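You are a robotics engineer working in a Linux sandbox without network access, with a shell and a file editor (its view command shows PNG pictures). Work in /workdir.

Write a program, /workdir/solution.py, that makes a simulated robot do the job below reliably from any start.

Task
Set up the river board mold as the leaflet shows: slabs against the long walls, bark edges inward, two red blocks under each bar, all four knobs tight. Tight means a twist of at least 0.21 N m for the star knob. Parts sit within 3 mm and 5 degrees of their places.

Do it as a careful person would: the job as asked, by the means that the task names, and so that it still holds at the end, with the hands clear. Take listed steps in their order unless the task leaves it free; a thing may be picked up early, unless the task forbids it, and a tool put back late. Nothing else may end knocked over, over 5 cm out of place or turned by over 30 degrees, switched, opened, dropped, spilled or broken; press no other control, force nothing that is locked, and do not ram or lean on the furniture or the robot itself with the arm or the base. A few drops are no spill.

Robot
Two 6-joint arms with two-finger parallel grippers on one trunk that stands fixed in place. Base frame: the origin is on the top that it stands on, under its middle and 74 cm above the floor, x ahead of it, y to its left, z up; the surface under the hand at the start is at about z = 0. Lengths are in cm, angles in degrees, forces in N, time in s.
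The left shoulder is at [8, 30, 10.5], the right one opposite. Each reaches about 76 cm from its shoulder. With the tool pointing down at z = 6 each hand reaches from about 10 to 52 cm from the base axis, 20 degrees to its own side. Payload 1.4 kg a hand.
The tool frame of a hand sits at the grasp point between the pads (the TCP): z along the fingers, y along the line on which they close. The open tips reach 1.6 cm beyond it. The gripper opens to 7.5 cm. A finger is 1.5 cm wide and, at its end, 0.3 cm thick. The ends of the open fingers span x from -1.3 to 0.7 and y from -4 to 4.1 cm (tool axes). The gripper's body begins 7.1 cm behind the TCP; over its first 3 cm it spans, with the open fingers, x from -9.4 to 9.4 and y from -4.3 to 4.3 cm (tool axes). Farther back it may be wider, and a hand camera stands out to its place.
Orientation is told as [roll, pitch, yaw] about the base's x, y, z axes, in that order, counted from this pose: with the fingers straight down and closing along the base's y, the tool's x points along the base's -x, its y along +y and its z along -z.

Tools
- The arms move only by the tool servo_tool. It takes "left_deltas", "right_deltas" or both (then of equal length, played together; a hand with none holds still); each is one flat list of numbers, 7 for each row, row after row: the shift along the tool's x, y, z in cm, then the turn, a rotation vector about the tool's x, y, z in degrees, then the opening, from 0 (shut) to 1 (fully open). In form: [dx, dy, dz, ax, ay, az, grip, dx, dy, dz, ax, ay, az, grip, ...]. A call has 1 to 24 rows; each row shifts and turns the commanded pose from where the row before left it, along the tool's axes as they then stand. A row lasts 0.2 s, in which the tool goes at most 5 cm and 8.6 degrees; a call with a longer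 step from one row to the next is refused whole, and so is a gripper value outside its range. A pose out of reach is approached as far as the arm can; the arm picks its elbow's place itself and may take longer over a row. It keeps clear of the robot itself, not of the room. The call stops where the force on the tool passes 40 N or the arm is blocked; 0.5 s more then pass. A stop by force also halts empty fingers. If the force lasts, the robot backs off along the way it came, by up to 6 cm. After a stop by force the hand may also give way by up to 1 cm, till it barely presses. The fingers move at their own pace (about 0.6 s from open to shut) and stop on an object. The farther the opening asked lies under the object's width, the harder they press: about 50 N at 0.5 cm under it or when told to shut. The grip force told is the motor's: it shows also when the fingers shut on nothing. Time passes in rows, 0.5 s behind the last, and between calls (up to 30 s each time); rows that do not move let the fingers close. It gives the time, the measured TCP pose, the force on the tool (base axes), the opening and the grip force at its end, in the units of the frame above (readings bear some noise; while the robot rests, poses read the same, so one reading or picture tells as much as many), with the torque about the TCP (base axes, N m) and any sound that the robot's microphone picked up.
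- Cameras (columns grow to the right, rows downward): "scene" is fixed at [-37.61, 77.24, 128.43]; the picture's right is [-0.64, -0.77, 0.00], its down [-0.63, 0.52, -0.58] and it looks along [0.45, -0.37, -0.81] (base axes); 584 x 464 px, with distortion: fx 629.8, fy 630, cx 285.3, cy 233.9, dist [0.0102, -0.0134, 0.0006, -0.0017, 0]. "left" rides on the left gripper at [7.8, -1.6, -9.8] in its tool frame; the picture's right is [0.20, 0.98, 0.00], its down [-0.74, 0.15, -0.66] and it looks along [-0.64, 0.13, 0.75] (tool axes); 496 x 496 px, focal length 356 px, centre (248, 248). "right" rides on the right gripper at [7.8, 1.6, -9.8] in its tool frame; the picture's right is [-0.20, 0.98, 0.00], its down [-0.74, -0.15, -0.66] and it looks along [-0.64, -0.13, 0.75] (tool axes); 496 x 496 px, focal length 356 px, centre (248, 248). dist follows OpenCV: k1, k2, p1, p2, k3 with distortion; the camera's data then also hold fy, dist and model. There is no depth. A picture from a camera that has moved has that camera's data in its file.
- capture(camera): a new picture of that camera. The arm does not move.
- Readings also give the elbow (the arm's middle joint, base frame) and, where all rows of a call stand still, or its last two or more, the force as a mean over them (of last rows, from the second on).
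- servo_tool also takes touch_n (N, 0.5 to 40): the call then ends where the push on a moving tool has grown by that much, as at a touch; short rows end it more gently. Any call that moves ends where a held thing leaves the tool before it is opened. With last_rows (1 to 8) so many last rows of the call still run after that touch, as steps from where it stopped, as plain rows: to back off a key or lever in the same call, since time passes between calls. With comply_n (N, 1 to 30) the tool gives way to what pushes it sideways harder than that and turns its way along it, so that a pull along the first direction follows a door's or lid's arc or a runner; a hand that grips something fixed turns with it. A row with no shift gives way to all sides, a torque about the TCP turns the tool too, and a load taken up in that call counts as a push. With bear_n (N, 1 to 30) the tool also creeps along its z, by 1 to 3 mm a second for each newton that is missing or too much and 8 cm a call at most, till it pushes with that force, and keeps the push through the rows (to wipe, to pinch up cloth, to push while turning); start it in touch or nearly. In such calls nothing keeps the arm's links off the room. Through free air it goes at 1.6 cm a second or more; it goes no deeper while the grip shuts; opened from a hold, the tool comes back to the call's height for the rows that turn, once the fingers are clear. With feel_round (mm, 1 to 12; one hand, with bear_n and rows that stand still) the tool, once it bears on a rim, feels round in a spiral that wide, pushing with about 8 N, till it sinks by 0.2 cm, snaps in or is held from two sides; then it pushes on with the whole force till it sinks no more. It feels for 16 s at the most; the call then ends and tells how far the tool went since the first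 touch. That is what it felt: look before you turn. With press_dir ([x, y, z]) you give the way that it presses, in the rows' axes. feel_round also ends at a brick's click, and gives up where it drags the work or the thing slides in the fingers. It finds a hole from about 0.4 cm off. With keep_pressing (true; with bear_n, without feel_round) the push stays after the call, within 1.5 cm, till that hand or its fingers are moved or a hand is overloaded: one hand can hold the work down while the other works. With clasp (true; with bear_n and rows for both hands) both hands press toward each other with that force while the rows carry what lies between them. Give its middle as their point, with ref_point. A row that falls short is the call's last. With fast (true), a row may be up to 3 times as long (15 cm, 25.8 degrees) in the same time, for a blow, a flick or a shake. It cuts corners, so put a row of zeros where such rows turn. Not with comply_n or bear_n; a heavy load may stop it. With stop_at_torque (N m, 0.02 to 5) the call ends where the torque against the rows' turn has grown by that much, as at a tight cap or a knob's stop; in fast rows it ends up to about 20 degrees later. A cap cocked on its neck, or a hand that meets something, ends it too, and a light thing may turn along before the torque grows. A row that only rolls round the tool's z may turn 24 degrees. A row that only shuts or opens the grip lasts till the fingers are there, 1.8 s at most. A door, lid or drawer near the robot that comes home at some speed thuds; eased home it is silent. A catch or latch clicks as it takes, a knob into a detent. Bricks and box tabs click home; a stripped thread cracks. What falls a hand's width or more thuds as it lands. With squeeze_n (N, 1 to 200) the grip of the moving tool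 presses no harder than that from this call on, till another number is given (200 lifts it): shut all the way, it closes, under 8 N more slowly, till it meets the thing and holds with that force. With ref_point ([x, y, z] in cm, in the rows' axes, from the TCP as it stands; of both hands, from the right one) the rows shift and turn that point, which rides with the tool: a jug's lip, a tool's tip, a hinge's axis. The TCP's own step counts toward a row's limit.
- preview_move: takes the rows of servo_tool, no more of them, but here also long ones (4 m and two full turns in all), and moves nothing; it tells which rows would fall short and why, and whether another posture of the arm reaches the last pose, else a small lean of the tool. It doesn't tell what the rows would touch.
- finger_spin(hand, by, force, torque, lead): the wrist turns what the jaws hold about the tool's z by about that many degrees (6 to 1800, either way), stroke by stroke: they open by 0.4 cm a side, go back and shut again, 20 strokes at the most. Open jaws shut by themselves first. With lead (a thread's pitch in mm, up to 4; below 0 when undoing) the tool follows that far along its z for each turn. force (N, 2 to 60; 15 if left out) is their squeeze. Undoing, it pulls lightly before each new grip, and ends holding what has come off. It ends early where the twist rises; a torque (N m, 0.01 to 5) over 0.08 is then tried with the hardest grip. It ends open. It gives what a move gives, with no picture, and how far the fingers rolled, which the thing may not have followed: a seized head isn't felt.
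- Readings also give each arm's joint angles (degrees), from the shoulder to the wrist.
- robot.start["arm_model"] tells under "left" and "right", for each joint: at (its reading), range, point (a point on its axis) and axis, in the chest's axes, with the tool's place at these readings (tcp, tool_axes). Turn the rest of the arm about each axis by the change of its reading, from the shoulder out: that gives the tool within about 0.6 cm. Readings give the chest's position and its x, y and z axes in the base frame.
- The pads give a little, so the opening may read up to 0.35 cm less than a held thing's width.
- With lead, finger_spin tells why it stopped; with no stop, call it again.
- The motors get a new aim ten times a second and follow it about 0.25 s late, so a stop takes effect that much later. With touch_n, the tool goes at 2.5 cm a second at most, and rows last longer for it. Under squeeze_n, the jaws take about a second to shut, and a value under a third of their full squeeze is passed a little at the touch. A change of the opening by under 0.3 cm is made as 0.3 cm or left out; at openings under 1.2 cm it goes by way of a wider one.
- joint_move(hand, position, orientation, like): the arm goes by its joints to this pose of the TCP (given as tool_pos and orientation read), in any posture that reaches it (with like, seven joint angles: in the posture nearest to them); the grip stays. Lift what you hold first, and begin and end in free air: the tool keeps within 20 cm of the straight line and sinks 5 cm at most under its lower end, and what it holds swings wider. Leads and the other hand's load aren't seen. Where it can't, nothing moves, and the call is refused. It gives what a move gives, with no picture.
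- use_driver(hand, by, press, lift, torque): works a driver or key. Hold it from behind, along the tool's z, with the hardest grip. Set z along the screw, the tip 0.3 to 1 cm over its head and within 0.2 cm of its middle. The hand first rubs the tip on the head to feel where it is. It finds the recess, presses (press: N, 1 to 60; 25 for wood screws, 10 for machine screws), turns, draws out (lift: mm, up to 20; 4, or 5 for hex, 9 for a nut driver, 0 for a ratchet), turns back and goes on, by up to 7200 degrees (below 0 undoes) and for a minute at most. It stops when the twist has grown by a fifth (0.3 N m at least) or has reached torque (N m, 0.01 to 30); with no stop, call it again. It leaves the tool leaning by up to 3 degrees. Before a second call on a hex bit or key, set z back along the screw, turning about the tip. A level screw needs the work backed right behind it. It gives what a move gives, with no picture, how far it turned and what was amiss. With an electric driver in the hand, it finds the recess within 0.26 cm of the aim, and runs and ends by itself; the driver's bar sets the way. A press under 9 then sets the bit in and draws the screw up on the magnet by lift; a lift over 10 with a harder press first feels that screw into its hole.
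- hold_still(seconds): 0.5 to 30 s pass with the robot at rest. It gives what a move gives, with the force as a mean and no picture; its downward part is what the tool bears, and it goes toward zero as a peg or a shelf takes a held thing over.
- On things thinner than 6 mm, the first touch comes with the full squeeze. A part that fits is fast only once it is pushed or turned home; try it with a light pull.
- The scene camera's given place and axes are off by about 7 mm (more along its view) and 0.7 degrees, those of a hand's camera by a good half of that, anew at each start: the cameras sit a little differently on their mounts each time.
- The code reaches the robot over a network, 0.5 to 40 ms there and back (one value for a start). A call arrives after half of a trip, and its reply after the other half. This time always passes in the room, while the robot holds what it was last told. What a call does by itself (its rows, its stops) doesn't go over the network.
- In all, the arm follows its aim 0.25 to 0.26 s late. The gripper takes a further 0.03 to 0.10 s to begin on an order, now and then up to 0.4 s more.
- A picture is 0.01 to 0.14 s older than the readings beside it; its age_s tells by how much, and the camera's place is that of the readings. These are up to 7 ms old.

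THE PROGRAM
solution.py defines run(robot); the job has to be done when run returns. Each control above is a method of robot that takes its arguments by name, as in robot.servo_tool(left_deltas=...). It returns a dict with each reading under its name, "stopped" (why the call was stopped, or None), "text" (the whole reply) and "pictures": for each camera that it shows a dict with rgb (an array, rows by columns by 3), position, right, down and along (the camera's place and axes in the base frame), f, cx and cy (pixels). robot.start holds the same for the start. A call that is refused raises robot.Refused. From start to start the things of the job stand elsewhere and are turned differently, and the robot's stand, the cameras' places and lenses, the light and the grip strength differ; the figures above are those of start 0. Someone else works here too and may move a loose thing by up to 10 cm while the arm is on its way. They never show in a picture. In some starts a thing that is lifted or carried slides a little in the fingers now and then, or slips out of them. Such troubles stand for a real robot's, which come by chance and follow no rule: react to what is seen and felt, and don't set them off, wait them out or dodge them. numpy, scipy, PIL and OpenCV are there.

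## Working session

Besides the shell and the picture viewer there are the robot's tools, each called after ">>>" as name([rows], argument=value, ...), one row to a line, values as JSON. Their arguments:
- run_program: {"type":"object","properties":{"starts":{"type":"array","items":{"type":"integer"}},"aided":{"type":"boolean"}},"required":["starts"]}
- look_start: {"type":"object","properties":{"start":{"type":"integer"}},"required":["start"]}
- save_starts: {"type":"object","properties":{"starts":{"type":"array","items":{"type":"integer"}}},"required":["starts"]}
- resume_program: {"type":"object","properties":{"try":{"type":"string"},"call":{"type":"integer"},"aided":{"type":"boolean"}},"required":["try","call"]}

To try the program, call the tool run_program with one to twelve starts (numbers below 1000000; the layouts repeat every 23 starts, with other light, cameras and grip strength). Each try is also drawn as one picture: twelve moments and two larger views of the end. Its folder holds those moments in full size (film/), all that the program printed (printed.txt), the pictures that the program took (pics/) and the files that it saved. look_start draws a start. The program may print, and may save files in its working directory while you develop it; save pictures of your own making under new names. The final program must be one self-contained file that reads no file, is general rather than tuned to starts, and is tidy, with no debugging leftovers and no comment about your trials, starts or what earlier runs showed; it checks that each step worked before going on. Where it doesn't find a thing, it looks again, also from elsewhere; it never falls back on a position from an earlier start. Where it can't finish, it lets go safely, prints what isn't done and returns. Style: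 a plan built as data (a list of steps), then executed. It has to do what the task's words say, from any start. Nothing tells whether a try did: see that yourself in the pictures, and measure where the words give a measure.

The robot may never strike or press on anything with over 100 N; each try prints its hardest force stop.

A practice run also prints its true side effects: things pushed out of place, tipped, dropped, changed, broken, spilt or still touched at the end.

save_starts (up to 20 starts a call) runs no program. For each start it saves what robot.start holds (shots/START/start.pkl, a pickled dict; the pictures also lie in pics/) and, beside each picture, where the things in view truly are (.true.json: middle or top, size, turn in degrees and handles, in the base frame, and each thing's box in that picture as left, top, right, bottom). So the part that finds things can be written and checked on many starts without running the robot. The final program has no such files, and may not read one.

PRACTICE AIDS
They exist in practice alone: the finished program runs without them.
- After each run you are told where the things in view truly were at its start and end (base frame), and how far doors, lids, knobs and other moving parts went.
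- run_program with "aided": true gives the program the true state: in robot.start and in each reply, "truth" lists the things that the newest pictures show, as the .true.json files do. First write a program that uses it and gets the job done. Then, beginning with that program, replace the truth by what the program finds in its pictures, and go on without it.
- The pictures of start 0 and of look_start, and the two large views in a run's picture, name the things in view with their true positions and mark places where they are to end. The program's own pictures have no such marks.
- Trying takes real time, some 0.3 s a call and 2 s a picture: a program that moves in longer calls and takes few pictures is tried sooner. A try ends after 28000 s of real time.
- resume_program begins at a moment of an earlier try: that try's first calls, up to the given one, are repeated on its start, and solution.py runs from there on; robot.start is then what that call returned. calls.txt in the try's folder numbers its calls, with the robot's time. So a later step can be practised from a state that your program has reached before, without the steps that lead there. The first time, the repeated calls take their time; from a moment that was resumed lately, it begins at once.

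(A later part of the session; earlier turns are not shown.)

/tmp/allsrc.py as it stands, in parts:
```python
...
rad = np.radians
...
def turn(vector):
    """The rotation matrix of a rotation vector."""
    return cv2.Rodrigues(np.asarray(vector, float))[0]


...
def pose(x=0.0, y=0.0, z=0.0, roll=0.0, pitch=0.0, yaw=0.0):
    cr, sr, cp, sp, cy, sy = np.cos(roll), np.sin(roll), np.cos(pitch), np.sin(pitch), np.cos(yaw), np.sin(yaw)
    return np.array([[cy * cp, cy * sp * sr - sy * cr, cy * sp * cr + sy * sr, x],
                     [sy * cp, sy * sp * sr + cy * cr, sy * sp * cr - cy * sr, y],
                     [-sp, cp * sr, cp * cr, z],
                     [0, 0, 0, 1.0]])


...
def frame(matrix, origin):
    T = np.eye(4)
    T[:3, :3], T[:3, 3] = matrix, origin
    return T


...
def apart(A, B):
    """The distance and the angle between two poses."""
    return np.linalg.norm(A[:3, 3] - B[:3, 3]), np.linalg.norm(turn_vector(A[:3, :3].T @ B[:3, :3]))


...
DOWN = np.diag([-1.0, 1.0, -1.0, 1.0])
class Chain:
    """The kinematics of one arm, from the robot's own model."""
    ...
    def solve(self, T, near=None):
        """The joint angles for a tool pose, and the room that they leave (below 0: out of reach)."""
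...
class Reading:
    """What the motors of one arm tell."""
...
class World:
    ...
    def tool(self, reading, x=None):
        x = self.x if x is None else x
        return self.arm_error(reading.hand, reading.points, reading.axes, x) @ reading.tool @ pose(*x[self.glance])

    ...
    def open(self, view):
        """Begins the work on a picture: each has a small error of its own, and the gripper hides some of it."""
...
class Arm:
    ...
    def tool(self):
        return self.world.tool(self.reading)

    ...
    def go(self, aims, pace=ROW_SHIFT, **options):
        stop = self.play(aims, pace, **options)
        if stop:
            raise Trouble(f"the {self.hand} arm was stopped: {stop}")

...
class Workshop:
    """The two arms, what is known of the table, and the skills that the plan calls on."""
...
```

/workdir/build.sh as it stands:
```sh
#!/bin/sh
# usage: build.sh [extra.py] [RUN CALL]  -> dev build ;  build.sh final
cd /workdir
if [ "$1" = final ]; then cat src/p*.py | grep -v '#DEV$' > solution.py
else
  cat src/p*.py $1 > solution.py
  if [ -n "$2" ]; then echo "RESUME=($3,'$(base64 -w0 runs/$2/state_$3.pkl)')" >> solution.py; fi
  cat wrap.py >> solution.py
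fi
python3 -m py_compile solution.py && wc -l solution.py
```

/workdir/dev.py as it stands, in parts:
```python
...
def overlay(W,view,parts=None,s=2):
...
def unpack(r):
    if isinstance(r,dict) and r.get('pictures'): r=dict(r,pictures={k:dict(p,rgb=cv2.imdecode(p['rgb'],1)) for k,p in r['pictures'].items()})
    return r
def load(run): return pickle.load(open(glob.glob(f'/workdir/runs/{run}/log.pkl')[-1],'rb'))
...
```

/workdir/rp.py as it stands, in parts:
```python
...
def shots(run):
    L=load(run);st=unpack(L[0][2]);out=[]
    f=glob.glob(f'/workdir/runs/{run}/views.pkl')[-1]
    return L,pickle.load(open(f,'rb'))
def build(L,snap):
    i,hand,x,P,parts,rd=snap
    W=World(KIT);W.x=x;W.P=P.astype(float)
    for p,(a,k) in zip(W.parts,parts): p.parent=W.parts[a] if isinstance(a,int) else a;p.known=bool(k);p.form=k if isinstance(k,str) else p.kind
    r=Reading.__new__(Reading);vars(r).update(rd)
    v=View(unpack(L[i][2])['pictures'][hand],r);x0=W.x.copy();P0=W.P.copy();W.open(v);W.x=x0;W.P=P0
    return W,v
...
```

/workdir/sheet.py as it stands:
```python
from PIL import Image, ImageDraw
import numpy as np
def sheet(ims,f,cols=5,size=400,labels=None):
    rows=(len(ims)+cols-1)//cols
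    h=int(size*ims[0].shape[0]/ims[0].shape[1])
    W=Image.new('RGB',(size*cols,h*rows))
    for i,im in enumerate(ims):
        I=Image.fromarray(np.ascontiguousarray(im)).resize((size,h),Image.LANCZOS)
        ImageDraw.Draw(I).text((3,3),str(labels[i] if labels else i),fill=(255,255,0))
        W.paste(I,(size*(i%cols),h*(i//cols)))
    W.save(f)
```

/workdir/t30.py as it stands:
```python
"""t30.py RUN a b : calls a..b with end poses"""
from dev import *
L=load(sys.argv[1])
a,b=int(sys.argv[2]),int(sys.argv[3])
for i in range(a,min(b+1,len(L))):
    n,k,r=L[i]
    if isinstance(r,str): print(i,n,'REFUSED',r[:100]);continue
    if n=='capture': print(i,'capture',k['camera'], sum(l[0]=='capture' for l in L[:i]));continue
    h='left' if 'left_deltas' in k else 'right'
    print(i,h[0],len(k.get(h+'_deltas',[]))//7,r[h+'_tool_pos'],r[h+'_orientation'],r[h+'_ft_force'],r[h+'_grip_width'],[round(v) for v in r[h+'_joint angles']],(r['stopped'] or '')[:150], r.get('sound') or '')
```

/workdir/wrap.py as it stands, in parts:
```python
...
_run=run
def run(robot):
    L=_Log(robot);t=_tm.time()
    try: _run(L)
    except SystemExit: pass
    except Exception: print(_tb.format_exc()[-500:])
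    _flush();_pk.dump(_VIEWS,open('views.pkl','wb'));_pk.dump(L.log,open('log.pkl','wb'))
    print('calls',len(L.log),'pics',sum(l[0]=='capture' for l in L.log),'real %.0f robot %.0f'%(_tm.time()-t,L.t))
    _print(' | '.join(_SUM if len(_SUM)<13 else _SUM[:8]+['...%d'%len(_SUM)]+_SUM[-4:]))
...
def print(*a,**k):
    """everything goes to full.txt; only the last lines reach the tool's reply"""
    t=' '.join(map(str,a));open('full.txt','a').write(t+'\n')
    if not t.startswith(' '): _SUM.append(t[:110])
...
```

```bash
cd /workdir; sed -n 79,84p runs/030_start51/full.txt; grep -n -B7 'Trouble with the end' runs/030_start56/full.txt; cat rp.py
```

```text
    [pic 26]
   follow base 0.82 0.03
   follow base 0.81 0.4
   follow long wall 0.86 0.12
   follow long wall 0.98 0.48
 INSPECT long wall [-4.04  1.    5.22] [4.05 1.28 6.33] ('true', array([-0.52,  1.06,  0.  ]))
159-  sink -0.55 [0.31 1.13 1.53] [0.31 1.37 1.73] [ 1.  -0.8  2.1]
160-    [pic 36]
161-   follow base 0.82 0.03
162-   follow base 0.81 0.4
163-   follow end wall 0.83 0.12
164-   follow end wall 0.9 0.48
165- INSPECT end wall [-1.27  0.41  4.51] [1.28 0.92 5.58] ('true', array([1.96, 1.07, 0.15]))
166:Trouble with the end wall: the end wall is off its place
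"""usage: rp.py RUN i j k : overlays of pictures i j k (numbers among the captures) using the logged estimate"""
from dev import *
import zlib
def shots(run):
    L=load(run);st=unpack(L[0][2]);out=[]
    f=glob.glob(f'/workdir/runs/{run}/views.pkl')[-1]
    return L,pickle.load(open(f,'rb'))
def build(L,snap):
    i,hand,x,P,parts,rd=snap
    W=World(KIT);W.x=x;W.P=P.astype(float)
    for p,(a,k) in zip(W.parts,parts): p.parent=W.parts[a] if isinstance(a,int) else a;p.known=bool(k);p.form=k if isinstance(k,str) else p.kind
    r=Reading.__new__(Reading);vars(r).update(rd)
    v=View(unpack(L[i][2])['pictures'][hand],r);x0=W.x.copy();P0=W.P.copy();W.open(v);W.x=x0;W.P=P0
    return W,v
if __name__=='__main__':
    L,S=shots(sys.argv[1]);print(len(S),[(k,s[0]) for k,s in enumerate(S)] if len(sys.argv)<3 else '')
    ims=[];ks=[int(a) for a in sys.argv[2:]]
    for k in ks: W,v=build(L,S[k]);ims.append(overlay(W,v))
    if ims: sheet(ims,'view/a.png',cols=min(3,len(ims)),size=992 if len(ims)==1 else 800 if len(ims)==2 else 620,labels=ks)
```

```bash
cd /workdir; python3 - <<'EOF'
from rp import *
ims=[]
for run,k in(('030_start51',26),('030_start56',36)):
    L,S=shots(run);W,v=build(L,S[k]);ims.append(overlay(W,v))
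sheet(ims,'view/a.png',cols=2,size=800)
EOF
```

```text
(no output)
```

View /workdir/view/a.png

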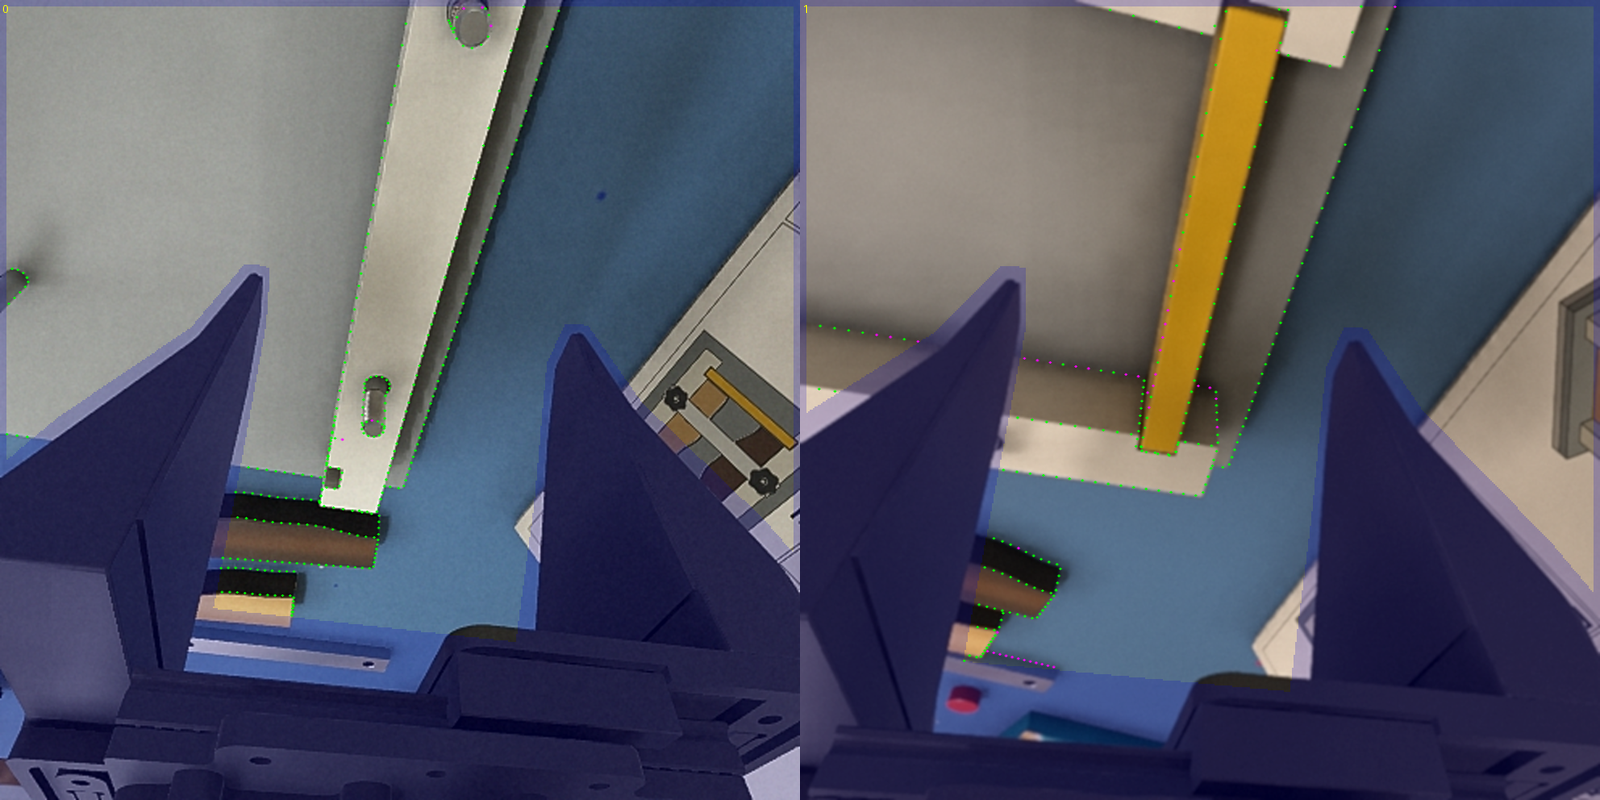

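```bash
cd /workdir; grep -n -B11 'MISSED' runs/030_start50/full.txt | grep -v 'follow\|\[pic' | cut -c1-110 | head -56; grep -n -B9 -A22 'Trouble with the knob' runs/030_start50/full.txt | grep -v 'settle' | cut -c1-110
```

```text
293- pick maple slab left [42.95  2.93 -0.05] moved 0.39 0.4
294-   settle [ 16.5  -13.87  -1.61] [-2.64 -4.18 -0.58]
295-   settle [10.9  -4.57 -6.31] [-1.53 -2.25  0.24]
296-   settle [ 10.4  -10.17  -3.51] [-1.87 -2.93 -0.29]
297-   settle [15.9  -8.27 -5.31] [-2.08 -3.22  0.08]
298-   settle [-17.35   8.78  -3.56] [ 2.55  3.96 -0.37]
299-   settle [-11.75   9.98   2.94] [1.87 2.8  0.14]
300-   settle [-13.25   5.98  -1.56] [ 1.88  2.8  -0.26]
301-   settle [-8.35  6.98  1.84] [1.23 1.94 0.03]
302:MISSED maple slab 6.6
--
428- pick block left [ 25.35 -13.9   -0.  ] moved 0.17 0.1
429-   settle [  5.83 -15.33   0.35] [-3.62 -1.7   0.1 ]
430-   settle [ 15.13 -24.23 -10.45] [-4.83 -2.6   0.14]
431-   settle [  8.03 -21.53  -7.05] [-4.13 -2.19 -0.23]
432-   settle [ 12.53 -19.03  -2.25] [-4.53 -2.4   0.26]
433-   settle [-3.3   0.29 -2.83] [ 0.64  0.5  -0.24]
434-   settle [-0.2   1.69 -3.33] [0.53 0.3  0.26]
435-   settle [-1.4   0.89  0.17] [ 0.33  0.3  -0.14]
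436-   settle [-0.8   2.29 -3.03] [0.63 0.4  0.16]
437-   settle [ 1.   -3.11  6.07] [-0.77 -0.38 -0.04]
438:MISSED block 5.4
--
491- pick block left [ 30.71 -13.    -0.  ] moved 0.21 0.0
492-   settle [ 13.76 -25.22   3.31] [-5.54 -3.88 -0.1 ]
493-   settle [ 12.76 -14.72  -2.69] [-3.49 -2.42  0.42]
494-   settle [ 11.16 -19.62   1.21] [-4.37 -3.11 -0.14]
495-   settle [ 16.26 -19.32   1.61] [-4.71 -3.32  0.17]
496-   settle [-5.62  3.37 -5.1 ] [ 1.6   1.08 -0.12]
497-   settle [-0.82  5.17 -3.  ] [1.12 0.7  0.21]
498-   settle [-1.02 -1.63  2.6 ] [-0.13 -0.12  0.08]
499-   settle [-0.62  3.37 -3.9 ] [0.64 0.55 0.23]
500-   settle [-1.02 -0.83  6.3 ] [-0.31 -0.22 -0.11]
501:MISSED block 5.4
--
506- pick block left [ 30.47 -12.82  -0.01] moved 0.29 0.3
507-   settle [-17.16  24.   -12.36] [5.21 3.18 0.53]
508-   settle [-8.46 20.8  -2.76] [3.5  1.75 0.5 ]
509-   settle [-10.96  18.8   -4.16] [ 3.6   1.79 -0.01]
510-   settle [-8.16 21.5  -4.66] [3.82 1.8  0.18]
511-   settle [-21.79  36.69  -3.47] [7.39 3.57 0.35]
512-   settle [-14.89  34.79  -1.57] [5.86 2.84 0.65]
513-   settle [-16.89  29.89  -2.97] [ 5.35  2.73 -0.23]
514-   settle [-11.49  29.39  -4.17] [5.21 2.56 0.19]
515:MISSED block 5.4
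979-   follow base 0.89 0.03
980-  align [-0.95 -0.69  0.28] [0.95 0.69 0.28]
984-    [pic 141]
985-   follow knob 0.6 0.075
986-   follow knob 0.65 0.3
987-   follow knob 0.38 0.8999999999999999
988:Trouble with the knob: the knob does not show in the fingers
989- == checkpoint 867 trouble t=1324
992- set down [32.84 10.5   0.11 -0.01 -0.01 -0.  ]
993- == checkpoint 878  t=1338
994-    [pic 142]
995-   follow knob 0.82 0.5
996- pick knob right [ 38.64 -20.66   0.65] moved 0.12 0.6
1000-    [pic 143]
1001-   follow knob 1.0 0.075
1002-   held [  0.28  -0.08  -2.18  13.48  -7.31 -60.57] 2.96
1004- set down [26.66 -5.33  0.21  0.01 -0.01 -0.  ]
1005-   excess 1.3
1006-   excess 1.3
1007-   excess 1.2
1008-    [pic 144]
1009-   follow knob 0.77 0.5
1010- pick knob left [26.41 -5.26 -0.  ] moved 0.26 0.0
```

```bash
cd /workdir; grep -n -B8 -A22 'Trouble with the' runs/030_start55/full.txt | grep -v 'settle' | cut -c1-210; grep -h 'moved' runs/030_start*/full.txt | awk '{if ($(NF-1)>0.8) print}' | cut -c1-80; for s in 46 47 48 49 50 51 52 53 54 55 56 57; do echo -n "$s: ex $(grep -c excess runs/030_start$s/full.txt) tight $(grep -c 'tight path' runs/030_start$s/full.txt) sweeps $(grep -c sweep runs/030_start$s/full.txt) pulls $(grep -c pull runs/030_start$s/full.txt) "; grep TIGHT runs/030_start$s/full.txt | tr -d '\n'; echo; done
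```

```text
364-   excess 1.4
365-    [pic 62]
366-   follow maple slab 0.99 0.075
367-   held [-0.34 -0.23 -1.81  0.11 -0.13  1.09] 3.8
368:Trouble with the maple slab: the left arm was stopped: stopped in row 4 (left hand): the held thing left the tool; the commanded pose is now the measured one
369- == checkpoint 296 trouble t=411
370- == checkpoint 299  t=414
371-    [pic 63]
372-    [pic 64]
373-    [pic 65]
374-   follow maple slab 0.99 0.5
375- pick maple slab left [27.07  4.67 -2.6 ] moved 0.11 0.0
380-   excess 1.2
381-    [pic 66]
382-   follow maple slab 1.0 0.075
383-   held [-0.3  -0.25 -2.01 -0.08  0.04  1.9 ] 3.68
384-    [pic 67]
385-   follow maple slab 1.0 0.075
386-   held [-0.3  -0.25 -2.01 -0.08  0.04  1.9 ] 3.68
387-   follow base 0.94 0.03
 pick long wall left [38.41 56.09  0.01] moved 1.21 4.9
 pick knob left [ 29.32 -15.31   0.94] moved 1.17 1.7
 pick block left [ 31.26 -13.93  -0.  ] moved 1.36 0.3
 pick bar left [29.52 70.4   2.84] moved 8.53 163.0
 pick long wall left [26.82 59.11  0.02] moved 7.81 0.2
 pick block left [38.88 21.56 -0.  ] moved 8.47 0.2
 pick block left [11.27 -5.92  0.  ] moved 5.29 0.0
 pick block left [ 6.97 -4.41  0.  ] moved 4.55 0.1
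46: ex 41 tight 0 sweeps 7 pulls 5  TIGHT 2177 TIGHT 2174 TIGHT 2196 TIGHT 2172
47: ex 22 tight 0 sweeps 5 pulls 5  TIGHT 2200 TIGHT 2196 TIGHT 2201 TIGHT 2173
48: ex 24 tight 0 sweeps 7 pulls 6  TIGHT 2292 TIGHT 2197 TIGHT 2177 TIGHT 2181
49: ex 26 tight 1 sweeps 4 pulls 5  TIGHT 2186 TIGHT 2184 TIGHT 2196 TIGHT 2184
50: ex 39 tight 0 sweeps 4 pulls 5  TIGHT 2169 TIGHT 2167 TIGHT 2181 TIGHT 2176
51: ex 28 tight 1 sweeps 4 pulls 4  TIGHT 2297 TIGHT 2163 TIGHT 2289 TIGHT 2170
52: ex 29 tight 0 sweeps 7 pulls 4  TIGHT 2186 TIGHT 2165 TIGHT 2317 TIGHT 2184
53: ex 14 tight 0 sweeps 7 pulls 5  TIGHT 2275 TIGHT 2168 TIGHT 2276 TIGHT 2292
54: ex 130 tight 5 sweeps 9 pulls 33  TIGHT 2186 TIGHT 2184 TIGHT 2172
55: ex 34 tight 3 sweeps 7 pulls 4  TIGHT 2185 TIGHT 2197 TIGHT 2196 TIGHT 2184
56: ex 15 tight 0 sweeps 6 pulls 6  TIGHT 2193 TIGHT 2183 TIGHT 2176 TIGHT 2170
57: ex 18 tight 1 sweeps 5 pulls 4  TIGHT 2180 TIGHT 2169 TIGHT 2171 TIGHT 2198
```

```bash
cd /workdir; grep -n 'checkpoint' runs/030_start50/full.txt | sed -n 5,12p | tr '\n' ' '; echo; sed -n 286,292p runs/030_start50/full.txt; python3 - <<'EOF'
from dev import *
L=load('030_start50');st=unpack(L[0][2]);ch=Chain(st,'left')
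# replay the commanded pose
aim=Reading(st,'left',ch).tool
import re
n0=int(re.findall(r'checkpoint (\d+)',''.join(open('runs/030_start50/full.txt').readlines()[:293]))[-1])
for i,(n,k,r) in enumerate(L[1:n0+22],1):
    if n!='servo_tool' or isinstance(r,str): continue
    if 'left_deltas' in k:
        for row in np.reshape(k['left_deltas'],(-1,7)): aim=aim@frame(turn(rad(row[3:6])),row[:3])
        R=Reading(r,'left',ch)
        if r['stopped']: aim=R.tool
        if i>n0-3:
            qa,_=ch.solve(aim,R.q);qr,_=ch.solve(R.tool,R.q)
            print(i,len(k['left_deltas'])//7,'cmd',np.degrees(qa).round(1),'miss',np.degrees(qr-qa).round(1),'raw',np.degrees(R.q).round(1),r['stopped'] or '')
EOF
```

```text
214: == checkpoint 189  t=288 289: == checkpoint 237  t=337 389: == checkpoint 314  t=439 424: == checkpoint 336  t=464 487: == checkpoint 382  t=524 556: == checkpoint 435  t=606 623: == checkpoint 480 trouble t=649 624: == checkpoint 482  t=651 
   follow base 0.87 0.4
   follow walnut slab 0.97 0.35
 INSPECT walnut slab [-0.56  0.57 -0.04] [0.56 0.78 0.05] ('true', array([-0.59,  1.05, -0.  ]))
 == checkpoint 237  t=337
   excess 6.1
    [pic 56]
   follow maple slab 0.98 0.5
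235 2 cmd [-10.4   0.3 113.8  61.8  87.3  75.8] miss [ 0.4 -0.5  2.1 -0.9  0.4  0.4] raw [-10.   -0.1 115.9  60.9  87.7  76.2] 
236 1 cmd [-10.4  -0.3 109.8  66.4  87.3  75.8] miss [ 0.5 -0.4  1.7 -0.7  0.5  0.3] raw [ -9.9  -0.7 111.6  65.6  87.7  76.1] 
238 24 cmd [31.8 60.8 27.8 86.6 86.8 29.7] miss [ 0.3 -3.2  5.8 -8.6 -0.   0.6] raw [32.1 57.6 33.8 77.9 86.8 30.3] 
240 4 cmd [32.9 61.8 26.7 90.7 87.5 28.8] miss [  0.3  -2.9   5.4 -12.6  -0.3   0.7] raw [33.1 58.8 32.3 78.  87.2 29.5] 
241 6 cmd [31.9 61.  27.4 91.3 87.1 29.8] miss [  0.6  -3.2   7.9 -13.   -0.    0. ] raw [32.6 57.9 34.9 78.4 87.2 29.8] 
242 5 cmd [32.8 61.9 26.6 91.5 87.3 29.4] miss [  0.3  -4.    7.7 -13.2  -0.1   0.5] raw [33.2 57.9 34.4 78.3 87.3 29.8] 
243 4 cmd [31.9 62.3 26.  92.  87.2 29.2] miss [  0.8  -3.4   7.  -13.6   0.    0.5] raw [32.6 58.8 33.1 78.3 87.2 29.7] 
244 8 cmd [32.8 58.1 40.4 81.1 87.  29.4] miss [ 0.3 -0.2  1.8 -1.3  0.1  0.3] raw [33.1 58.  42.2 79.8 87.2 29.7] 
245 5 cmd [31.9 58.5 38.8 80.9 87.2 29.5] miss [ 0.6 -1.1  2.8 -1.3  0.   0.2] raw [32.5 57.4 41.6 79.7 87.2 29.7] 
246 4 cmd [32.8 59.1 39.1 80.2 86.9 29.5] miss [ 0.2 -1.3  2.9 -1.3  0.3  0.3] raw [33.1 57.7 42.1 78.9 87.2 29.8] 
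247 4 cmd [31.9 59.1 38.4 80.  87.  29.3] miss [ 0.7 -1.8  3.4 -1.6  0.2  0.4] raw [32.6 57.4 41.7 78.5 87.2 29.6] 
248 1 cmd [31.9 59.1 38.4 80.  87.  29.3] miss [ 0.7 -1.7  3.1 -1.5  0.2  0.4] raw [32.6 57.4 41.6 78.4 87.2 29.7] 
249 3 cmd [31.9 62.4 25.  88.9 87.  29.3] miss [  0.7  -4.4   8.  -11.4   0.2   0.4] raw [32.6 57.9 33.2 77.3 87.2 29.6] 
250 14 cmd [36.8 34.2 73.4 55.9 98.6 32.3] miss [ 0.5  0.4  0.4  0.  -0.1  0.2] raw [37.2 34.6 73.7 56.  98.5 32.4] 
252 20 cmd [-25.5 -27.   99.9  83.3  68.1 103.7] miss [ 0.4 -0.4  0.3 -0.2  0.3 -1.1] raw [-25.  -27.4 100.2  83.1  68.5 102.6] 
258 22 cmd [34.  41.3 61.9 61.9 93.4 31.7] miss [ 0.4 -1.7  2.6 -0.6 -0.3  0.6] raw [34.4 39.6 64.6 61.2 93.1 32.3] 
```

```bash
cd /workdir; cat > t46.py <<'EOF'
from dev import *
rows=[]
for f in sorted(glob.glob('runs/030_start*'))+sorted(glob.glob('runs/028_start*')):
    L=load(f[5:]);st=unpack(L[0][2])
    for h in('left','right'):
        ch=Chain(st,h);aim=Reading(st,h,ch).tool
        for i,(n,k,r) in enumerate(L[1:],1):
            if n!='servo_tool' or isinstance(r,str) or h+'_deltas' not in k: continue
            for row in np.reshape(k[h+'_deltas'],(-1,7)): aim=aim@frame(turn(rad(row[3:6])),row[:3])
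            R=Reading(r,h,ch)
            if r['stopped']: aim=R.tool;continue
            qa,_=ch.solve(aim,R.q);qr,_=ch.solve(R.tool,R.q)
            d=R.tool[:3,3]-aim[:3,3];u=np.r_[aim[:2,3]-ch.foot,0];u/=np.linalg.norm(u)
            rows.append((int(f[-2:]),h=='left',i,*np.degrees(qa),*np.degrees(qr-qa),*np.degrees(R.q),d@u,d[2],np.degrees(apart(aim,R.tool)[1]),'short' in r['text'] or 'reach' in r['text']))
            if int(f[-2:])==50 and i in(238,241): print(r['text'][:700])
A=np.array(rows,float);np.save('/tmp/A.npy',A)
for lo in range(5,70,5):
    m=(A[:,5]>=lo)&(A[:,5]<lo+5)
    if m.any(): print('cmd elbow',lo,m.sum(),'miss mean',A[m,9:15].mean(0).round(1),'sd',A[m,9:15].std(0).round(1),'raw min %.1f'%A[m,17].min(),'radial,z,ang',A[m,21:24].mean(0).round(2),'short',A[m,24].mean().round(2))
EOF
python3 t46.py
```

```text
time_s: 343.3
left_tool_pos: [46.38, 0.97, 5.9]
left_orientation: [-8.2, -7.6, -1.5]
left_ft_force: [-3.4, 1.8, -1.8]
left_ft_torque: [-0.15, -0.33, 0.06]
left_grip_width: 6.6
left_grasp_force: 0.1
left_joint angles: [32.1, 57.6, 0.0, 33.8, 77.9, 86.8, 30.3]
left_elbow: [26.59, 17.11, 24.68]
right_tool_pos: [19.33, -49.31, 27.34]
right_orientation: [-20.4, 25.2, 64.5]
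right_ft_force: [-0.4, 0.3, -0.6]
right_ft_torque: [0.01, 0.01, -0.01]
right_grip_width: 7.5
right_grasp_force: 0.0
right_joint angles: [-29.6, -27.9, 0.0, 102.0, 81.9, 111.9, -103.5]
right_elbow: [-3.01, -24.91, 33.78]
left joints allow a turn about the tool's z of: [150.0, -90.0]
chest position: [-0.0, 0.0, 10.51]
chest axes:
time_s: 346.6
left_tool_pos: [45.64, 1.13, 5.06]
left_orientation: [-6.8, -6.1, -2.6]
left_ft_force: [-7.3, 3.3, -4.1]
left_ft_torque: [-0.37, -0.57, 0.03]
left_grip_width: 6.6
left_grasp_force: 0.0
left_joint angles: [32.6, 57.9, 0.0, 34.9, 78.4, 87.2, 29.8]
left_elbow: [26.5, 16.87, 24.49]
right_tool_pos: [19.32, -49.31, 27.34]
right_orientation: [-20.4, 25.2, 64.5]
right_ft_force: [-0.8, -0.5, 0.4]
right_ft_torque: [0.02, -0.02, 0.03]
right_grip_width: 7.5
right_grasp_force: 0.1
right_joint angles: [-29.6, -27.9, 0.0, 102.0, 81.9, 111.9, -103.5]
right_elbow: [-3.01, -24.91, 33.78]
left joints allow a turn about the tool's z of: [0.0, -90.0]
chest position: [-0.0, 0.0, 10.51]
chest axes: [
cmd elbow 5 69 miss mean [-21.6 -49.4  76.  -25.3  -3.   11.3] sd [ 9.2 16.7 25.5  7.2  3.8  8.2] raw min 32.5 radial,z,ang [-24.48   0.43  33.88] short 0.0
cmd elbow 10 62 miss mean [-12.9 -41.3  64.3 -21.3  -2.7  11.6] sd [11.8 23.1 34.  10.   4.1 24.3] raw min 12.8 radial,z,ang [-19.26   0.31  34.23] short 0.03
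cmd elbow 15 78 miss mean [-12.7 -40.6  61.9 -21.3  -2.8  10.7] sd [12.7 22.9 33.1  8.1  5.  38.7] raw min 17.6 radial,z,ang [-18.73  -0.06  35.26] short 0.0
cmd elbow 20 49 miss mean [ -1.1 -19.2  30.2 -12.4  -1.5  -2.2] sd [20.7 23.8 35.7 12.4  4.6 53.9] raw min 17.5 radial,z,ang [-11.02  -1.26  31.99] short 0.06
cmd elbow 25 106 miss mean [ -1.4 -13.4  20.4  -9.   -1.2  -2. ] sd [13.5 21.3 31.7 10.8  4.1 32.5] raw min 20.9 radial,z,ang [-5.73 -0.04 18.45] short 0.02
cmd elbow 30 117 miss mean [ 0.9 -4.4  6.5 -2.7 -0.3 -4.9] sd [ 9.4 13.6 20.7  7.6  2.5 23.3] raw min 21.5 radial,z,ang [-2.87 -0.36  9.94] short 0.01
cmd elbow 35 284 miss mean [-1.3 -2.9  4.7 -2.2 -0.5 -6.1] sd [ 9.9  9.9 16.1  6.5  2.9 31. ] raw min 20.9 radial,z,ang [-2.19 -0.47  8.33] short 0.0
cmd elbow 40 224 miss mean [ -6.   -3.8   7.   -1.7   0.2 -17.9] sd [17.4 10.7 18.7  5.5  2.2 55.9] raw min 30.8 radial,z,ang [-5.14 -1.6  14.85] short 0.0
cmd elbow 45 213 miss mean [ 0.  -0.1 -0.5  0.6 -0.2 -0.3] sd [ 1.6  2.8  4.6  3.3  1.  11.2] raw min 15.4 radial,z,ang [-0.16  0.22  2.3 ] short 0.0
cmd elbow 50 153 miss mean [-0.1  0.  -0.1  0.1 -0.2  1.2] sd [0.3 2.5 2.9 1.8 0.9 6.3] raw min 40.8 radial,z,ang [-0.1  -0.02  2.22] short 0.0
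cmd elbow 55 174 miss mean [ 0.1 -4.3  4.3 -2.9  0.2  0.7] sd [0.5 7.1 7.2 5.  0.8 3.8] raw min 50.0 radial,z,ang [-0.43  1.01  3.83] short 0.0
cmd elbow 60 295 miss mean [-0.1 -9.7  9.4 -6.5  0.1  0.1] sd [0.7 7.8 7.7 5.4 0.9 0.8] raw min 57.7 radial,z,ang [-0.85  2.4   7.05] short 0.0
cmd elbow 65 474 miss mean [-0.1 -2.4  1.6 -0.6 -0.  -0.2] sd [1.9 5.2 6.4 6.7 0.6 2.3] raw min 34.6 radial,z,ang [-0.28  0.86  2.43] short 0.0
```

```bash
cd /workdir; python3 - <<'EOF'
from dev import *
import re,collections
L=load('030_start50')
print(L[238][2]['text'][690:]);print('--');print(L[241][2]['text'][690:])
C=collections.Counter();ex={}
for f in sorted(glob.glob('runs/030_start*')):
    L=load(f[5:])
    for i,(n,k,r) in enumerate(L[1:],1):
        if n=='servo_tool' and isinstance(r,dict):
            for key in r:
                if key not in L[1][2] : C[key]+=1;ex.setdefault(key,[]).append((f[-2:],i,str(r[key])[:200]))
for k,v in C.items(): print(k,v,ex[k][:2], collections.Counter(e[0] for e in ex[k]))
print(list(L[1][2]))
EOF
```

```text
hest axes: [[1.0, 0.0, 0.0], [0.0, 1.0, 0.0], [0.0, 0.0, 1.0]]
--
st axes: [[1.0, 0.0, 0.0], [0.0, 1.0, 0.0], [0.0, 0.0, 1.0]]
right joints allow a turn about the tool's z of 496 [('46', 2, '[240.0, -10.0]'), ('46', 29, '[70.0, -10.0]')] Counter({'55': 71, '46': 50, '56': 50, '47': 46, '50': 45, '53': 44, '51': 43, '49': 31, '48': 30, '52': 29, '57': 29, '54': 28})
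left_mean force 2040 [('46', 3, '[0.76, -1.13, 1.75]'), ('46', 55, '[-1.39, -0.61, -0.22]')] Counter({'54': 218, '50': 179, '51': 177, '55': 171, '46': 170, '56': 166, '52': 165, '48': 161, '47': 159, '49': 159, '53': 159, '57': 156})
right_mean force 2040 [('46', 3, '[0.84, 0.65, 1.54]'), ('46', 55, '[0.13, -0.01, 0.3]')] Counter({'54': 218, '50': 179, '51': 177, '55': 171, '46': 170, '56': 166, '52': 165, '48': 161, '47': 159, '49': 159, '53': 159, '57': 156})
stopped in row 6 (left hand) 13 [('46', 680, 'the torque grew by the amount asked; the commanded pose is now the measured one'), ('49', 591, 'the torque grew by the amount asked; the commanded pose is now the measured one')] Counter({'49': 3, '54': 2, '55': 2, '56': 2, '46': 1, '50': 1, '52': 1, '57': 1})
stopped in row 3 (left hand) 17 [('46', 681, 'the torque grew by the amount asked; the commanded pose is now the measured one'), ('46', 787, 'the torque grew by the amount asked; the commanded pose is now the measured one')] Counter({'53': 4, '46': 2, '48': 2, '49': 2, '51': 2, '52': 2, '50': 1, '54': 1, '55': 1})
stopped in row 5 (left hand) 6 [('46', 786, 'the torque grew by the amount asked; the commanded pose is now the measured one'), ('47', 947, 'the torque grew by the amount asked; the commanded pose is now the measured one')] Counter({'46': 1, '47': 1, '48': 1, '52': 1, '54': 1, '57': 1})
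stopped in row 8 (left hand) 7 [('46', 912, 'the torque grew by the amount asked; the commanded pose is now the measured one'), ('47', 590, 'the torque grew by the amount asked; the commanded pose is now the measured one')] Counter({'47': 2, '55': 2, '46': 1, '48': 1, '49': 1})
stopped in row 4 (left hand) 40 [('46', 913, 'the torque grew by the amount asked; the commanded pose is now the measured one'), ('46', 1033, 'the torque grew by the amount asked; the commanded pose is now the measured one')] Counter({'50': 6, '56': 5, '57': 5, '47': 4, '51': 4, '55': 4, '46': 3, '48': 2, '49': 2, '52': 2, '54': 2, '53': 1})
stopped in row 7 (left hand) 5 [('47', 693, 'the torque grew by the amount asked; the commanded pose is now the measured one'), ('48', 996, 'the torque grew by the amount asked; the commanded pose is now the measured one')] Counter({'47': 1, '48': 1, '52': 1, '56': 1, '57': 1})
stopped in row 21 (left hand) 3 [('48', 602, 'the torque grew by the amount asked; the commanded pose is now the measured one'), ('51', 756, 'the torque grew by the amount asked; the commanded pose is now the measured one')] Counter({'48': 1, '51': 1, '53': 1})
left hand out of reach, approached as far as the arm can 76 [('50', 396, 'row 21 (row 21: joint 4 at its end (1 is at the shoulder); short by 0.5 cm and 7.0 degrees)'), ('50', 397, 'row 4 (row 4: joint 4 at its end (1 is at the shoulder); short by 0.5 cm and 3.0 degrees)')] Counter({'54': 48, '51': 24, '50': 2, '55': 2})
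the left forearm leant on something, up to 6 N 1 [('51', 605, '')] Counter({'51': 1})
stopped in row 20 (left hand) 1 [('51', 992, 'the torque grew by the amount asked; the commanded pose is now the measured one')] Counter({'51': 1})
stopped in row 24 (left hand) 1 [('52', 900, 'the torque grew by the amount asked; the commanded pose is now the measured one')] Counter({'52': 1})
stopped in row 19 (left hand) 2 [('53', 621, 'the torque grew by the amount asked; the commanded pose is now the measured one'), ('53', 823, 'the torque grew by the amount asked; the commanded pose is now the measured one')] Counter({'53': 2})
['stopped', 'text', 'time_s', 'left_tool_pos', 'left_orientation', 'left_ft_force', 'left_ft_torque', 'left_grip_width', 'left_grasp_force', 'left_joint angles', 'left_elbow', 'right_tool_pos', 'right_orientation', 'right_ft_force', 'right_ft_torque', 'right_grip_width', 'right_grasp_force', 'right_joint angles', 'right_elbow', "left joints allow a turn about the tool's z of", 'chest position', 'chest axes', 'truth', 'pictures']
```

```bash
cd /workdir; python3 - <<'EOF'
from dev import *
K='left hand out of reach, approached as far as the arm can'
for run in ('030_start50','030_start55','030_start51'):
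    L=load(run);c=0
    for i,(n,k,r) in enumerate(L):
        if isinstance(r,dict) and K in r:
            c+=1
            if c<7: print(run[-2:],i,r['left_tool_pos'],r['left_joint angles'],r[K][-110:])
EOF
python3 t30.py 030_start51 600 607; python3 t30.py 030_start50 392 399
```

```text
50 396 [30.42, -13.05, 8.4] [61.7, 56.1, 0.0, 30.1, 81.1, 86.4, -28.5] row 21 (row 21: joint 4 at its end (1 is at the shoulder); short by 0.5 cm and 7.0 degrees)
50 397 [31.28, -14.5, 9.37] [63.0, 56.2, 0.0, 28.4, 80.9, 86.2, -50.4] row 4 (row 4: joint 4 at its end (1 is at the shoulder); short by 0.5 cm and 3.0 degrees)
55 364 [6.54, -3.78, 9.19] [80.0, 17.8, 0.0, 92.5, 67.6, 83.5, 52.8] row 21 (row 21: the arm would meet the robot's body; short by 0.4 cm and 7.0 degrees)
55 365 [6.54, -3.78, 9.19] [80.0, 17.8, 0.0, 92.5, 67.6, 83.5, 52.8] row 1 (row 1: the arm would meet the robot's body; short by 0.4 cm and 7.0 degrees)
51 604 [7.17, -11.74, 6.74] [92.6, 37.8, 0.0, 66.8, 74.2, 87.3, -59.7] row 2 (row 2: the arm would meet the other arm; short by 0.4 cm and 0.0 degrees)
51 605 [8.04, -12.74, 7.73] [91.1, 40.5, 0.0, 60.1, 77.4, 87.3, -55.7] row 2 (row 2: the arm would meet the other arm; short by 0.6 cm and 2.0 degrees)
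51 606 [8.05, -12.74, 7.73] [91.1, 40.5, 0.0, 60.1, 77.4, 87.3, -55.7] row 1 (row 1: the arm would meet the other arm; short by 1.1 cm and 4.0 degrees)
51 608 [8.05, -12.75, 7.73] [91.1, 40.5, 0.0, 60.1, 77.4, 87.3, -55.7] row 1 (row 1: the arm would meet the other arm; short by 0.5 cm and 2.0 degrees)
51 609 [7.98, -3.7, 7.58] [92.4, 17.5, 0.0, 95.1, 66.9, 87.4, -70.2] row 12 (row 12: the arm would meet the robot's body; short by 0.4 cm and 1.0 degrees)
51 610 [7.96, -3.69, 7.58] [92.4, 17.5, 0.0, 95.1, 66.9, 87.4, -70.2] row 1 (row 1: the arm would meet the robot's body; short by 0.7 cm and 2.0 degrees)
600 l 1 [7.24, -11.37, 2.2] [-0.2, -3.1, -152.0] [0.6, 0.3, 0.0] 5.88 [92, 38, 0, 77, 64, 87, -60]  
601 l 1 [7.19, -11.41, 2.2] [-0.1, -3.1, -152.2] [-0.1, 1.1, 0.4] 2.86 [92, 38, 0, 77, 64, 87, -60]  
602 l 2 [7.17, -11.36, 3.84] [-0.7, -2.7, -152.2] [0.6, -1.6, -1.1] 2.86 [93, 38, 0, 74, 68, 87, -60]  
603 capture left 123
604 l 24 [7.17, -11.74, 6.74] [-0.4, -2.9, -152.2] [0.6, 1.4, -0.4] 2.86 [93, 38, 0, 67, 74, 87, -60]  
605 l 24 [8.04, -12.74, 7.73] [0.1, -3.4, -146.9] [-1.1, 4.0, -0.8] 2.86 [91, 40, 0, 60, 77, 87, -56]  
606 l 15 [8.05, -12.74, 7.73] [0.1, -3.4, -146.9] [0.0, 3.6, -1.7] 2.86 [91, 40, 0, 60, 77, 87, -56]  
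607 capture left 124
392 l 2 [30.99, -14.56, 2.74] [-4.5, 2.7, 29.5] [-1.6, 2.4, 0.5] 5.4 [55, 58, 0, 42, 76, 87, 84]  
393 l 1 [30.95, -14.98, 3.76] [-5.7, 2.5, 29.1] [-3.5, 3.6, -0.6] 5.4 [55, 58, 0, 40, 77, 87, 84]  
394 l 1 [30.94, -15.0, 3.77] [-5.7, 2.5, 29.1] [-1.5, 3.3, -0.5] 5.4 [55, 58, 0, 40, 77, 87, 84]  
395 l 3 [32.26, -16.93, 6.2] [-11.3, 1.9, 28.9] [-2.2, 5.6, -3.7] 5.4 [55, 60, 0, 30, 79, 87, 84]  
396 l 24 [30.42, -13.05, 8.4] [3.0, -12.8, -90.9] [2.8, -3.1, 0.2] 5.4 [62, 56, 0, 30, 81, 86, -28]  
397 l 7 [31.28, -14.5, 9.37] [9.0, -12.1, -114.8] [2.1, -4.5, -0.4] 5.4 [63, 56, 0, 28, 81, 86, -50]  
398 capture left 82
399 l 7 [28.75, -12.46, 4.0] [-1.1, -4.1, -150.2] [0.0, 0.7, -1.0] 5.4 [66, 55, 0, 42, 83, 86, -85]  
```

```bash
cd /workdir; python3 - <<'EOF'
import numpy as np
np.set_printoptions(precision=1,suppress=True,linewidth=200)
A=np.load('/tmp/A.npy')
for s in (46,47,48,49,50,52,53,56,57):
    a=A[(A[:,0]==s)&(A[:,1]==1)]
    print(s,'median |ang| by 100 calls',np.array([np.median(a[(a[:,2]//100==k),23]) for k in range(9)]))
a=A[(A[:,0]==50)&(A[:,1]==1)&(A[:,2]<400)]
for r in a[::9]: print(int(r[2]),r[3:9],r[9:15],r[21:24])
EOF
```

```text
46 median |ang| by 100 calls [0.7 0.7 0.7 0.7 0.6 0.7 0.8 0.6 1. ]
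47 median |ang| by 100 calls [0.7 0.7 0.7 0.7 0.8 1.1 0.9 0.8 1.1]
48 median |ang| by 100 calls [0.7 0.7 0.7 0.7 0.5 0.9 1.  0.7 0.8]
49 median |ang| by 100 calls [0.6 0.6 0.6 0.6 0.6 0.8 0.9 0.8 0.8]
50 median |ang| by 100 calls [ 0.9  0.8  0.8  0.9 36.7 36.5 36.2  0.9  0.8]
52 median |ang| by 100 calls [0.7 0.8 0.6 0.8 0.8 0.9 1.3 0.9 1. ]
53 median |ang| by 100 calls [0.6 0.7 0.9 0.7 0.7 0.8 0.8 1.1 1. ]
56 median |ang| by 100 calls [0.7 0.8 0.8 0.8 0.7 0.8 0.9 0.9 0.9]
57 median |ang| by 100 calls [0.8 0.7 0.7 0.6 0.6 1.  1.  1.1 0.8]
1 [   0.  -28.  102.   82.  112. -104.] [ 0.1  0.5 -0.7  0.5 -0.4  0.7] [-0.   0.   0.7]
18 [-69.9  10.2  65.7  78.1  63.  104. ] [ 0.2  0.4  0.2  0.2  0.6 -0.6] [ 0.  -0.5  1.1]
53 [-31.7  32.6  85.5  58.   88.1 -34.9] [ 0.  -0.5 -0.3 -0.1  0.  -0. ] [0.3 0.4 0.9]
64 [  6.    9.8  96.7  68.7  87.9 -88.3] [ 0.3  0.8  0.5 -0.2 -0.7  0.2] [-0.2 -0.7  1.4]
74 [  6.2  10.1  93.7  71.8  87.6 -88.2] [ 0.1  0.3  1.2 -0.6 -0.1  0.3] [-0.3 -0.7  0.9]
87 [-19.  -16.8 122.7  70.6  87.3  67.5] [ 0.3 -0.2  0.4  0.2  0.7  0.1] [-0.3 -0.2  0.8]
97 [-18.8 -16.6 125.   67.6  87.7  67.8] [-0.  -1.  -0.8  1.1  0.  -0.2] [-0.1  0.7  0.7]
107 [-18.7 -16.4 128.9  63.4  87.7  67.7] [-0.1 -0.9 -0.6  1.2 -0.2 -0.6] [-0.2  0.5  0.6]
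117 [-18.9 -14.4 134.8  55.6  87.6  67.6] [ 0.  -1.   0.3  0.5  0.3 -0.2] [-0.3  0.2  0.5]
128 [-85.5  19.3  96.4  58.   88.1  20.1] [-0.3  1.1  0.8 -0.5 -0.2 -0.7] [-0.3 -0.9  1.4]
141 [-22.7  14.7 106.2  54.2  88.4 -26.7] [ 0.1 -1.1  0.2  0.6 -0.1  0. ] [-0.3  0.5  0.2]
152 [-48.4  61.2  35.5  49.6  96.8  15.4] [-0.3 -2.7  4.3 -2.3  0.3 -0.4] [-0.3  0.5  0.8]
162 [-50.2   0.3 129.7  15.8  81.5 -12.2] [-0.3 -0.6  0.1  0.3 -0.2 -0.5] [-0.1  0.2  0.4]
174 [ 20.2   7.9 105.9  61.2  87.8  16.1] [ 0.3  0.1  0.6 -0.2 -0.4 -0.1] [-0.2 -0.3  0.8]
185 [ 19.5   9.9 112.3  53.   87.5  15.7] [ 0.6 -1.   0.3  0.4  0.1  0.2] [-0.2  0.4  0.5]
197 [-7.2  2.9 99.3 73.  87.4 77. ] [ 0.5  0.1  1.  -0.2  0.3 -0.6] [-0.4 -0.5  1.4]
209 [-11.5   5.3 114.9  56.6  83.6  76.2] [ 0.2 -1.2  1.  -0.2  0.2  0.5] [-0.3  0.1  0.5]
222 [-11.4  -1.6 119.5  57.6  87.7  74.6] [ 0.4 -0.2  0.5  0.2 -0.1  0.2] [-0.3 -0.1  0.6]
231 [ -9.4   4.8 117.6  52.2  87.3  76.6] [-0.  -1.2  1.3  2.   0.4 -0.2] [-1.5 -0.1  2.3]
242 [32.8 61.9 26.6 91.5 87.3 29.4] [  0.3  -4.    7.7 -13.2  -0.1   0.5] [ 3.4 -0.3  9.4]
252 [-25.5 -27.   99.9  83.3  68.1 103.7] [ 0.4 -0.4  0.3 -0.2  0.3 -1.1] [-0.2 -0.1  1.5]
267 [34.7 42.9 66.6 54.9 93.7 31.4] [ 0.3 -0.6  1.6 -0.4 -0.1  0.3] [-0.5 -0.3  0.7]
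279 [ -2.2  -9.5 122.6  61.2 103.7  81.4] [ 0.1 -0.3  0.6 -0.3  0.2 -0.2] [-0.2 -0.1  0.3]
290 [ -7.1  -7.6 127.6  53.1  99.6  77.5] [ 0.5 -0.4  1.3 -0.1  0.2 -0.3] [-0.7 -0.4  1.2]
301 [-14.1   1.7 121.2  53.4  87.5  72. ] [ 0.  -1.2  0.7 -0.1  0.3 -0.1] [-0.3  0.2  0.7]
310 [-16.   -2.6 125.8  55.5  88.3  70. ] [ 0.2 -1.2  0.2 -2.5 -0.5  0.3] [1.1 0.4 3.6]
321 [53.8 29.2 91.1 55.5 87.  53.4] [ 0.6 -0.9  0.8 -0.6  0.1  0.5] [-0.1  0.2  0.6]
334 [-15.9   1.4 110.8  65.1  88.1 -20.2] [-0.1  0.1  1.7 -0.9  0.2 -0.1] [-0.5 -0.7  0.9]
345 [60.6 58.5 38.7 78.  87.2 60.8] [ 0.9 -0.   1.3 -1.1 -0.2  0.5] [ 0.  -0.5  0.5]
355 [ 70.6  51.3  44.8  77.5  86.4 -79.6] [ 0.6  0.9  0.9  0.  -0.1  0.5] [-0.5 -1.2  1.9]
364 [ 71.1  51.3  44.4  77.8  86.7 -79.4] [ 0.3 -0.2  0.9 -0.8 -0.1  0.2] [ 0.  -0.3  0.2]
376 [ 10.4  -4.8 122.3  54.3  87.4   6.1] [ 0.2 -0.9  1.1  0.   0.   0.2] [-0.5 -0.1  0.2]
388 [54.1 61.8 25.5 90.2 86.9 84. ] [  0.7  -0.5   3.  -10.8   0.1   0.4] [ 3.6 -0.5  8.3]
397 [ 64.8  61.2  28.   90.5  85.8 -85.7] [-1.9 -4.9  0.3 -9.6  0.4 35.3] [ 1.7  4.1 38.9]
```

```bash
cd /workdir; cat > x9.py <<'EOF'
def run(robot):
    shop=Workshop(robot);arm=shop.left;K='left hand out of reach, approached as far as the arm can'
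    for z,roll,pitch,rs in ((8,30,0,np.arange(41,48.1,1)),(8,-30,0,np.arange(41,48.1,1)),(8,30,-12,np.arange(46,53.1,1)),(8,30,-30,np.arange(52,60.1,1))):
        print('  z',z,'roll',roll,'pitch',pitch)
        for r in [36,*rs,36]:
            T=pose(6,30,0,yaw=rad(-32))@pose(r,0,z,pitch=rad(pitch))@pose(yaw=rad(roll))@DOWN
            arm.go([T]);R=arm.reading;qa,_=arm.chain.solve(T,R.q)
            print('  ',r,np.degrees(qa[1:4]),np.degrees(R.q[1:4]),(pose(yaw=rad(32))[:3,:3]@(R.tool-T)[:3,3]),'%.1f'%np.degrees(apart(T,R.tool)[1]),R.force,robot.log[-1][2].get(K,''))
EOF
sed -i 's/^def run(robot):/def run(robot):\n    np.set_printoptions(precision=1,suppress=True,linewidth=200)/' x9.py; ./build.sh x9.py
```

```text
1794 solution.py
```

>>> run_program(starts=[50])

```text
start 50: the program ran to its end; ended at 40 s after 41 calls; force stops 0; side effects: none; picture: runs/033_start50/film.png
truly, at the start (base frame, cm): mold base middle [32.5, 30.9, 3.8], turned -94.0 degrees; long white wall middle [38.0, 51.0, 1.5], turned -3.0 degrees; yellow end wall middle [12.0, 60.8, 1.5], turned -165.0 degrees; clamp bar middle [32.3, 61.7, 0.5], turned -91.0 degrees; long white wall middle [36.0, 56.7, 1.5], turned -3.0 degrees; yellow end wall middle [45.5, 74.4, 1.5], turned 156.0 degrees; clamp bar middle [39.1, -4.3, 0.5], turned -88.0 degrees; dark walnut slab middle [38.3, 10.7, 0.9], turned 179.0 degrees; pale maple slab middle [44.3, 2.9, 0.9], turned -3.0 degrees; red block middle [25.9, -1.6, 0.6], turned -117.0 degrees; red block middle [26.8, -13.9, 0.6], turned -79.0 degrees; red block middle [32.1, -13.0, 0.6], turned -64.0 degrees; red block middle [42.7, -11.7, 0.6], turned -31.0 degrees; star knob middle [32.1, 78.7, 1.0], turned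 -167.0 degrees; star knob middle [26.2, 82.9, 1.0], turned -138.0 degrees; star knob middle [19.4, -20.9, 1.0], turned 154.0 degrees
truly, at the end (base frame, cm): mold base middle [32.5, 30.9, 3.8], turned -94.0 degrees; long white wall middle [38.0, 51.0, 1.5], turned -3.0 degrees; yellow end wall middle [12.0, 60.8, 1.5], turned -165.0 degrees; clamp bar middle [32.3, 61.7, 0.5], turned -91.0 degrees; long white wall middle [36.0, 56.7, 1.5], turned -3.0 degrees; yellow end wall middle [45.5, 74.4, 1.5], turned 156.0 degrees; clamp bar middle [39.1, -4.3, 0.5], turned -88.0 degrees; dark walnut slab middle [38.3, 10.7, 0.9], turned 179.0 degrees; pale maple slab middle [44.3, 2.9, 0.9], turned -3.0 degrees; red block middle [25.9, -1.6, 0.6], turned -117.0 degrees; red block middle [26.8, -13.9, 0.6], turned -79.0 degrees; red block middle [32.1, -13.0, 0.6], turned -64.0 degrees; red block middle [42.7, -11.7, 0.6], turned -31.0 degrees; star knob middle [32.1, 78.7, 1.0], turned -167.0 degrees; star knob middle [26.2, 82.9, 1.0], turned -138.0 degrees; star knob middle [19.4, -20.9, 1.0], turned 154.0 degrees
calls 42 pics 0 real 39 robot 39
```

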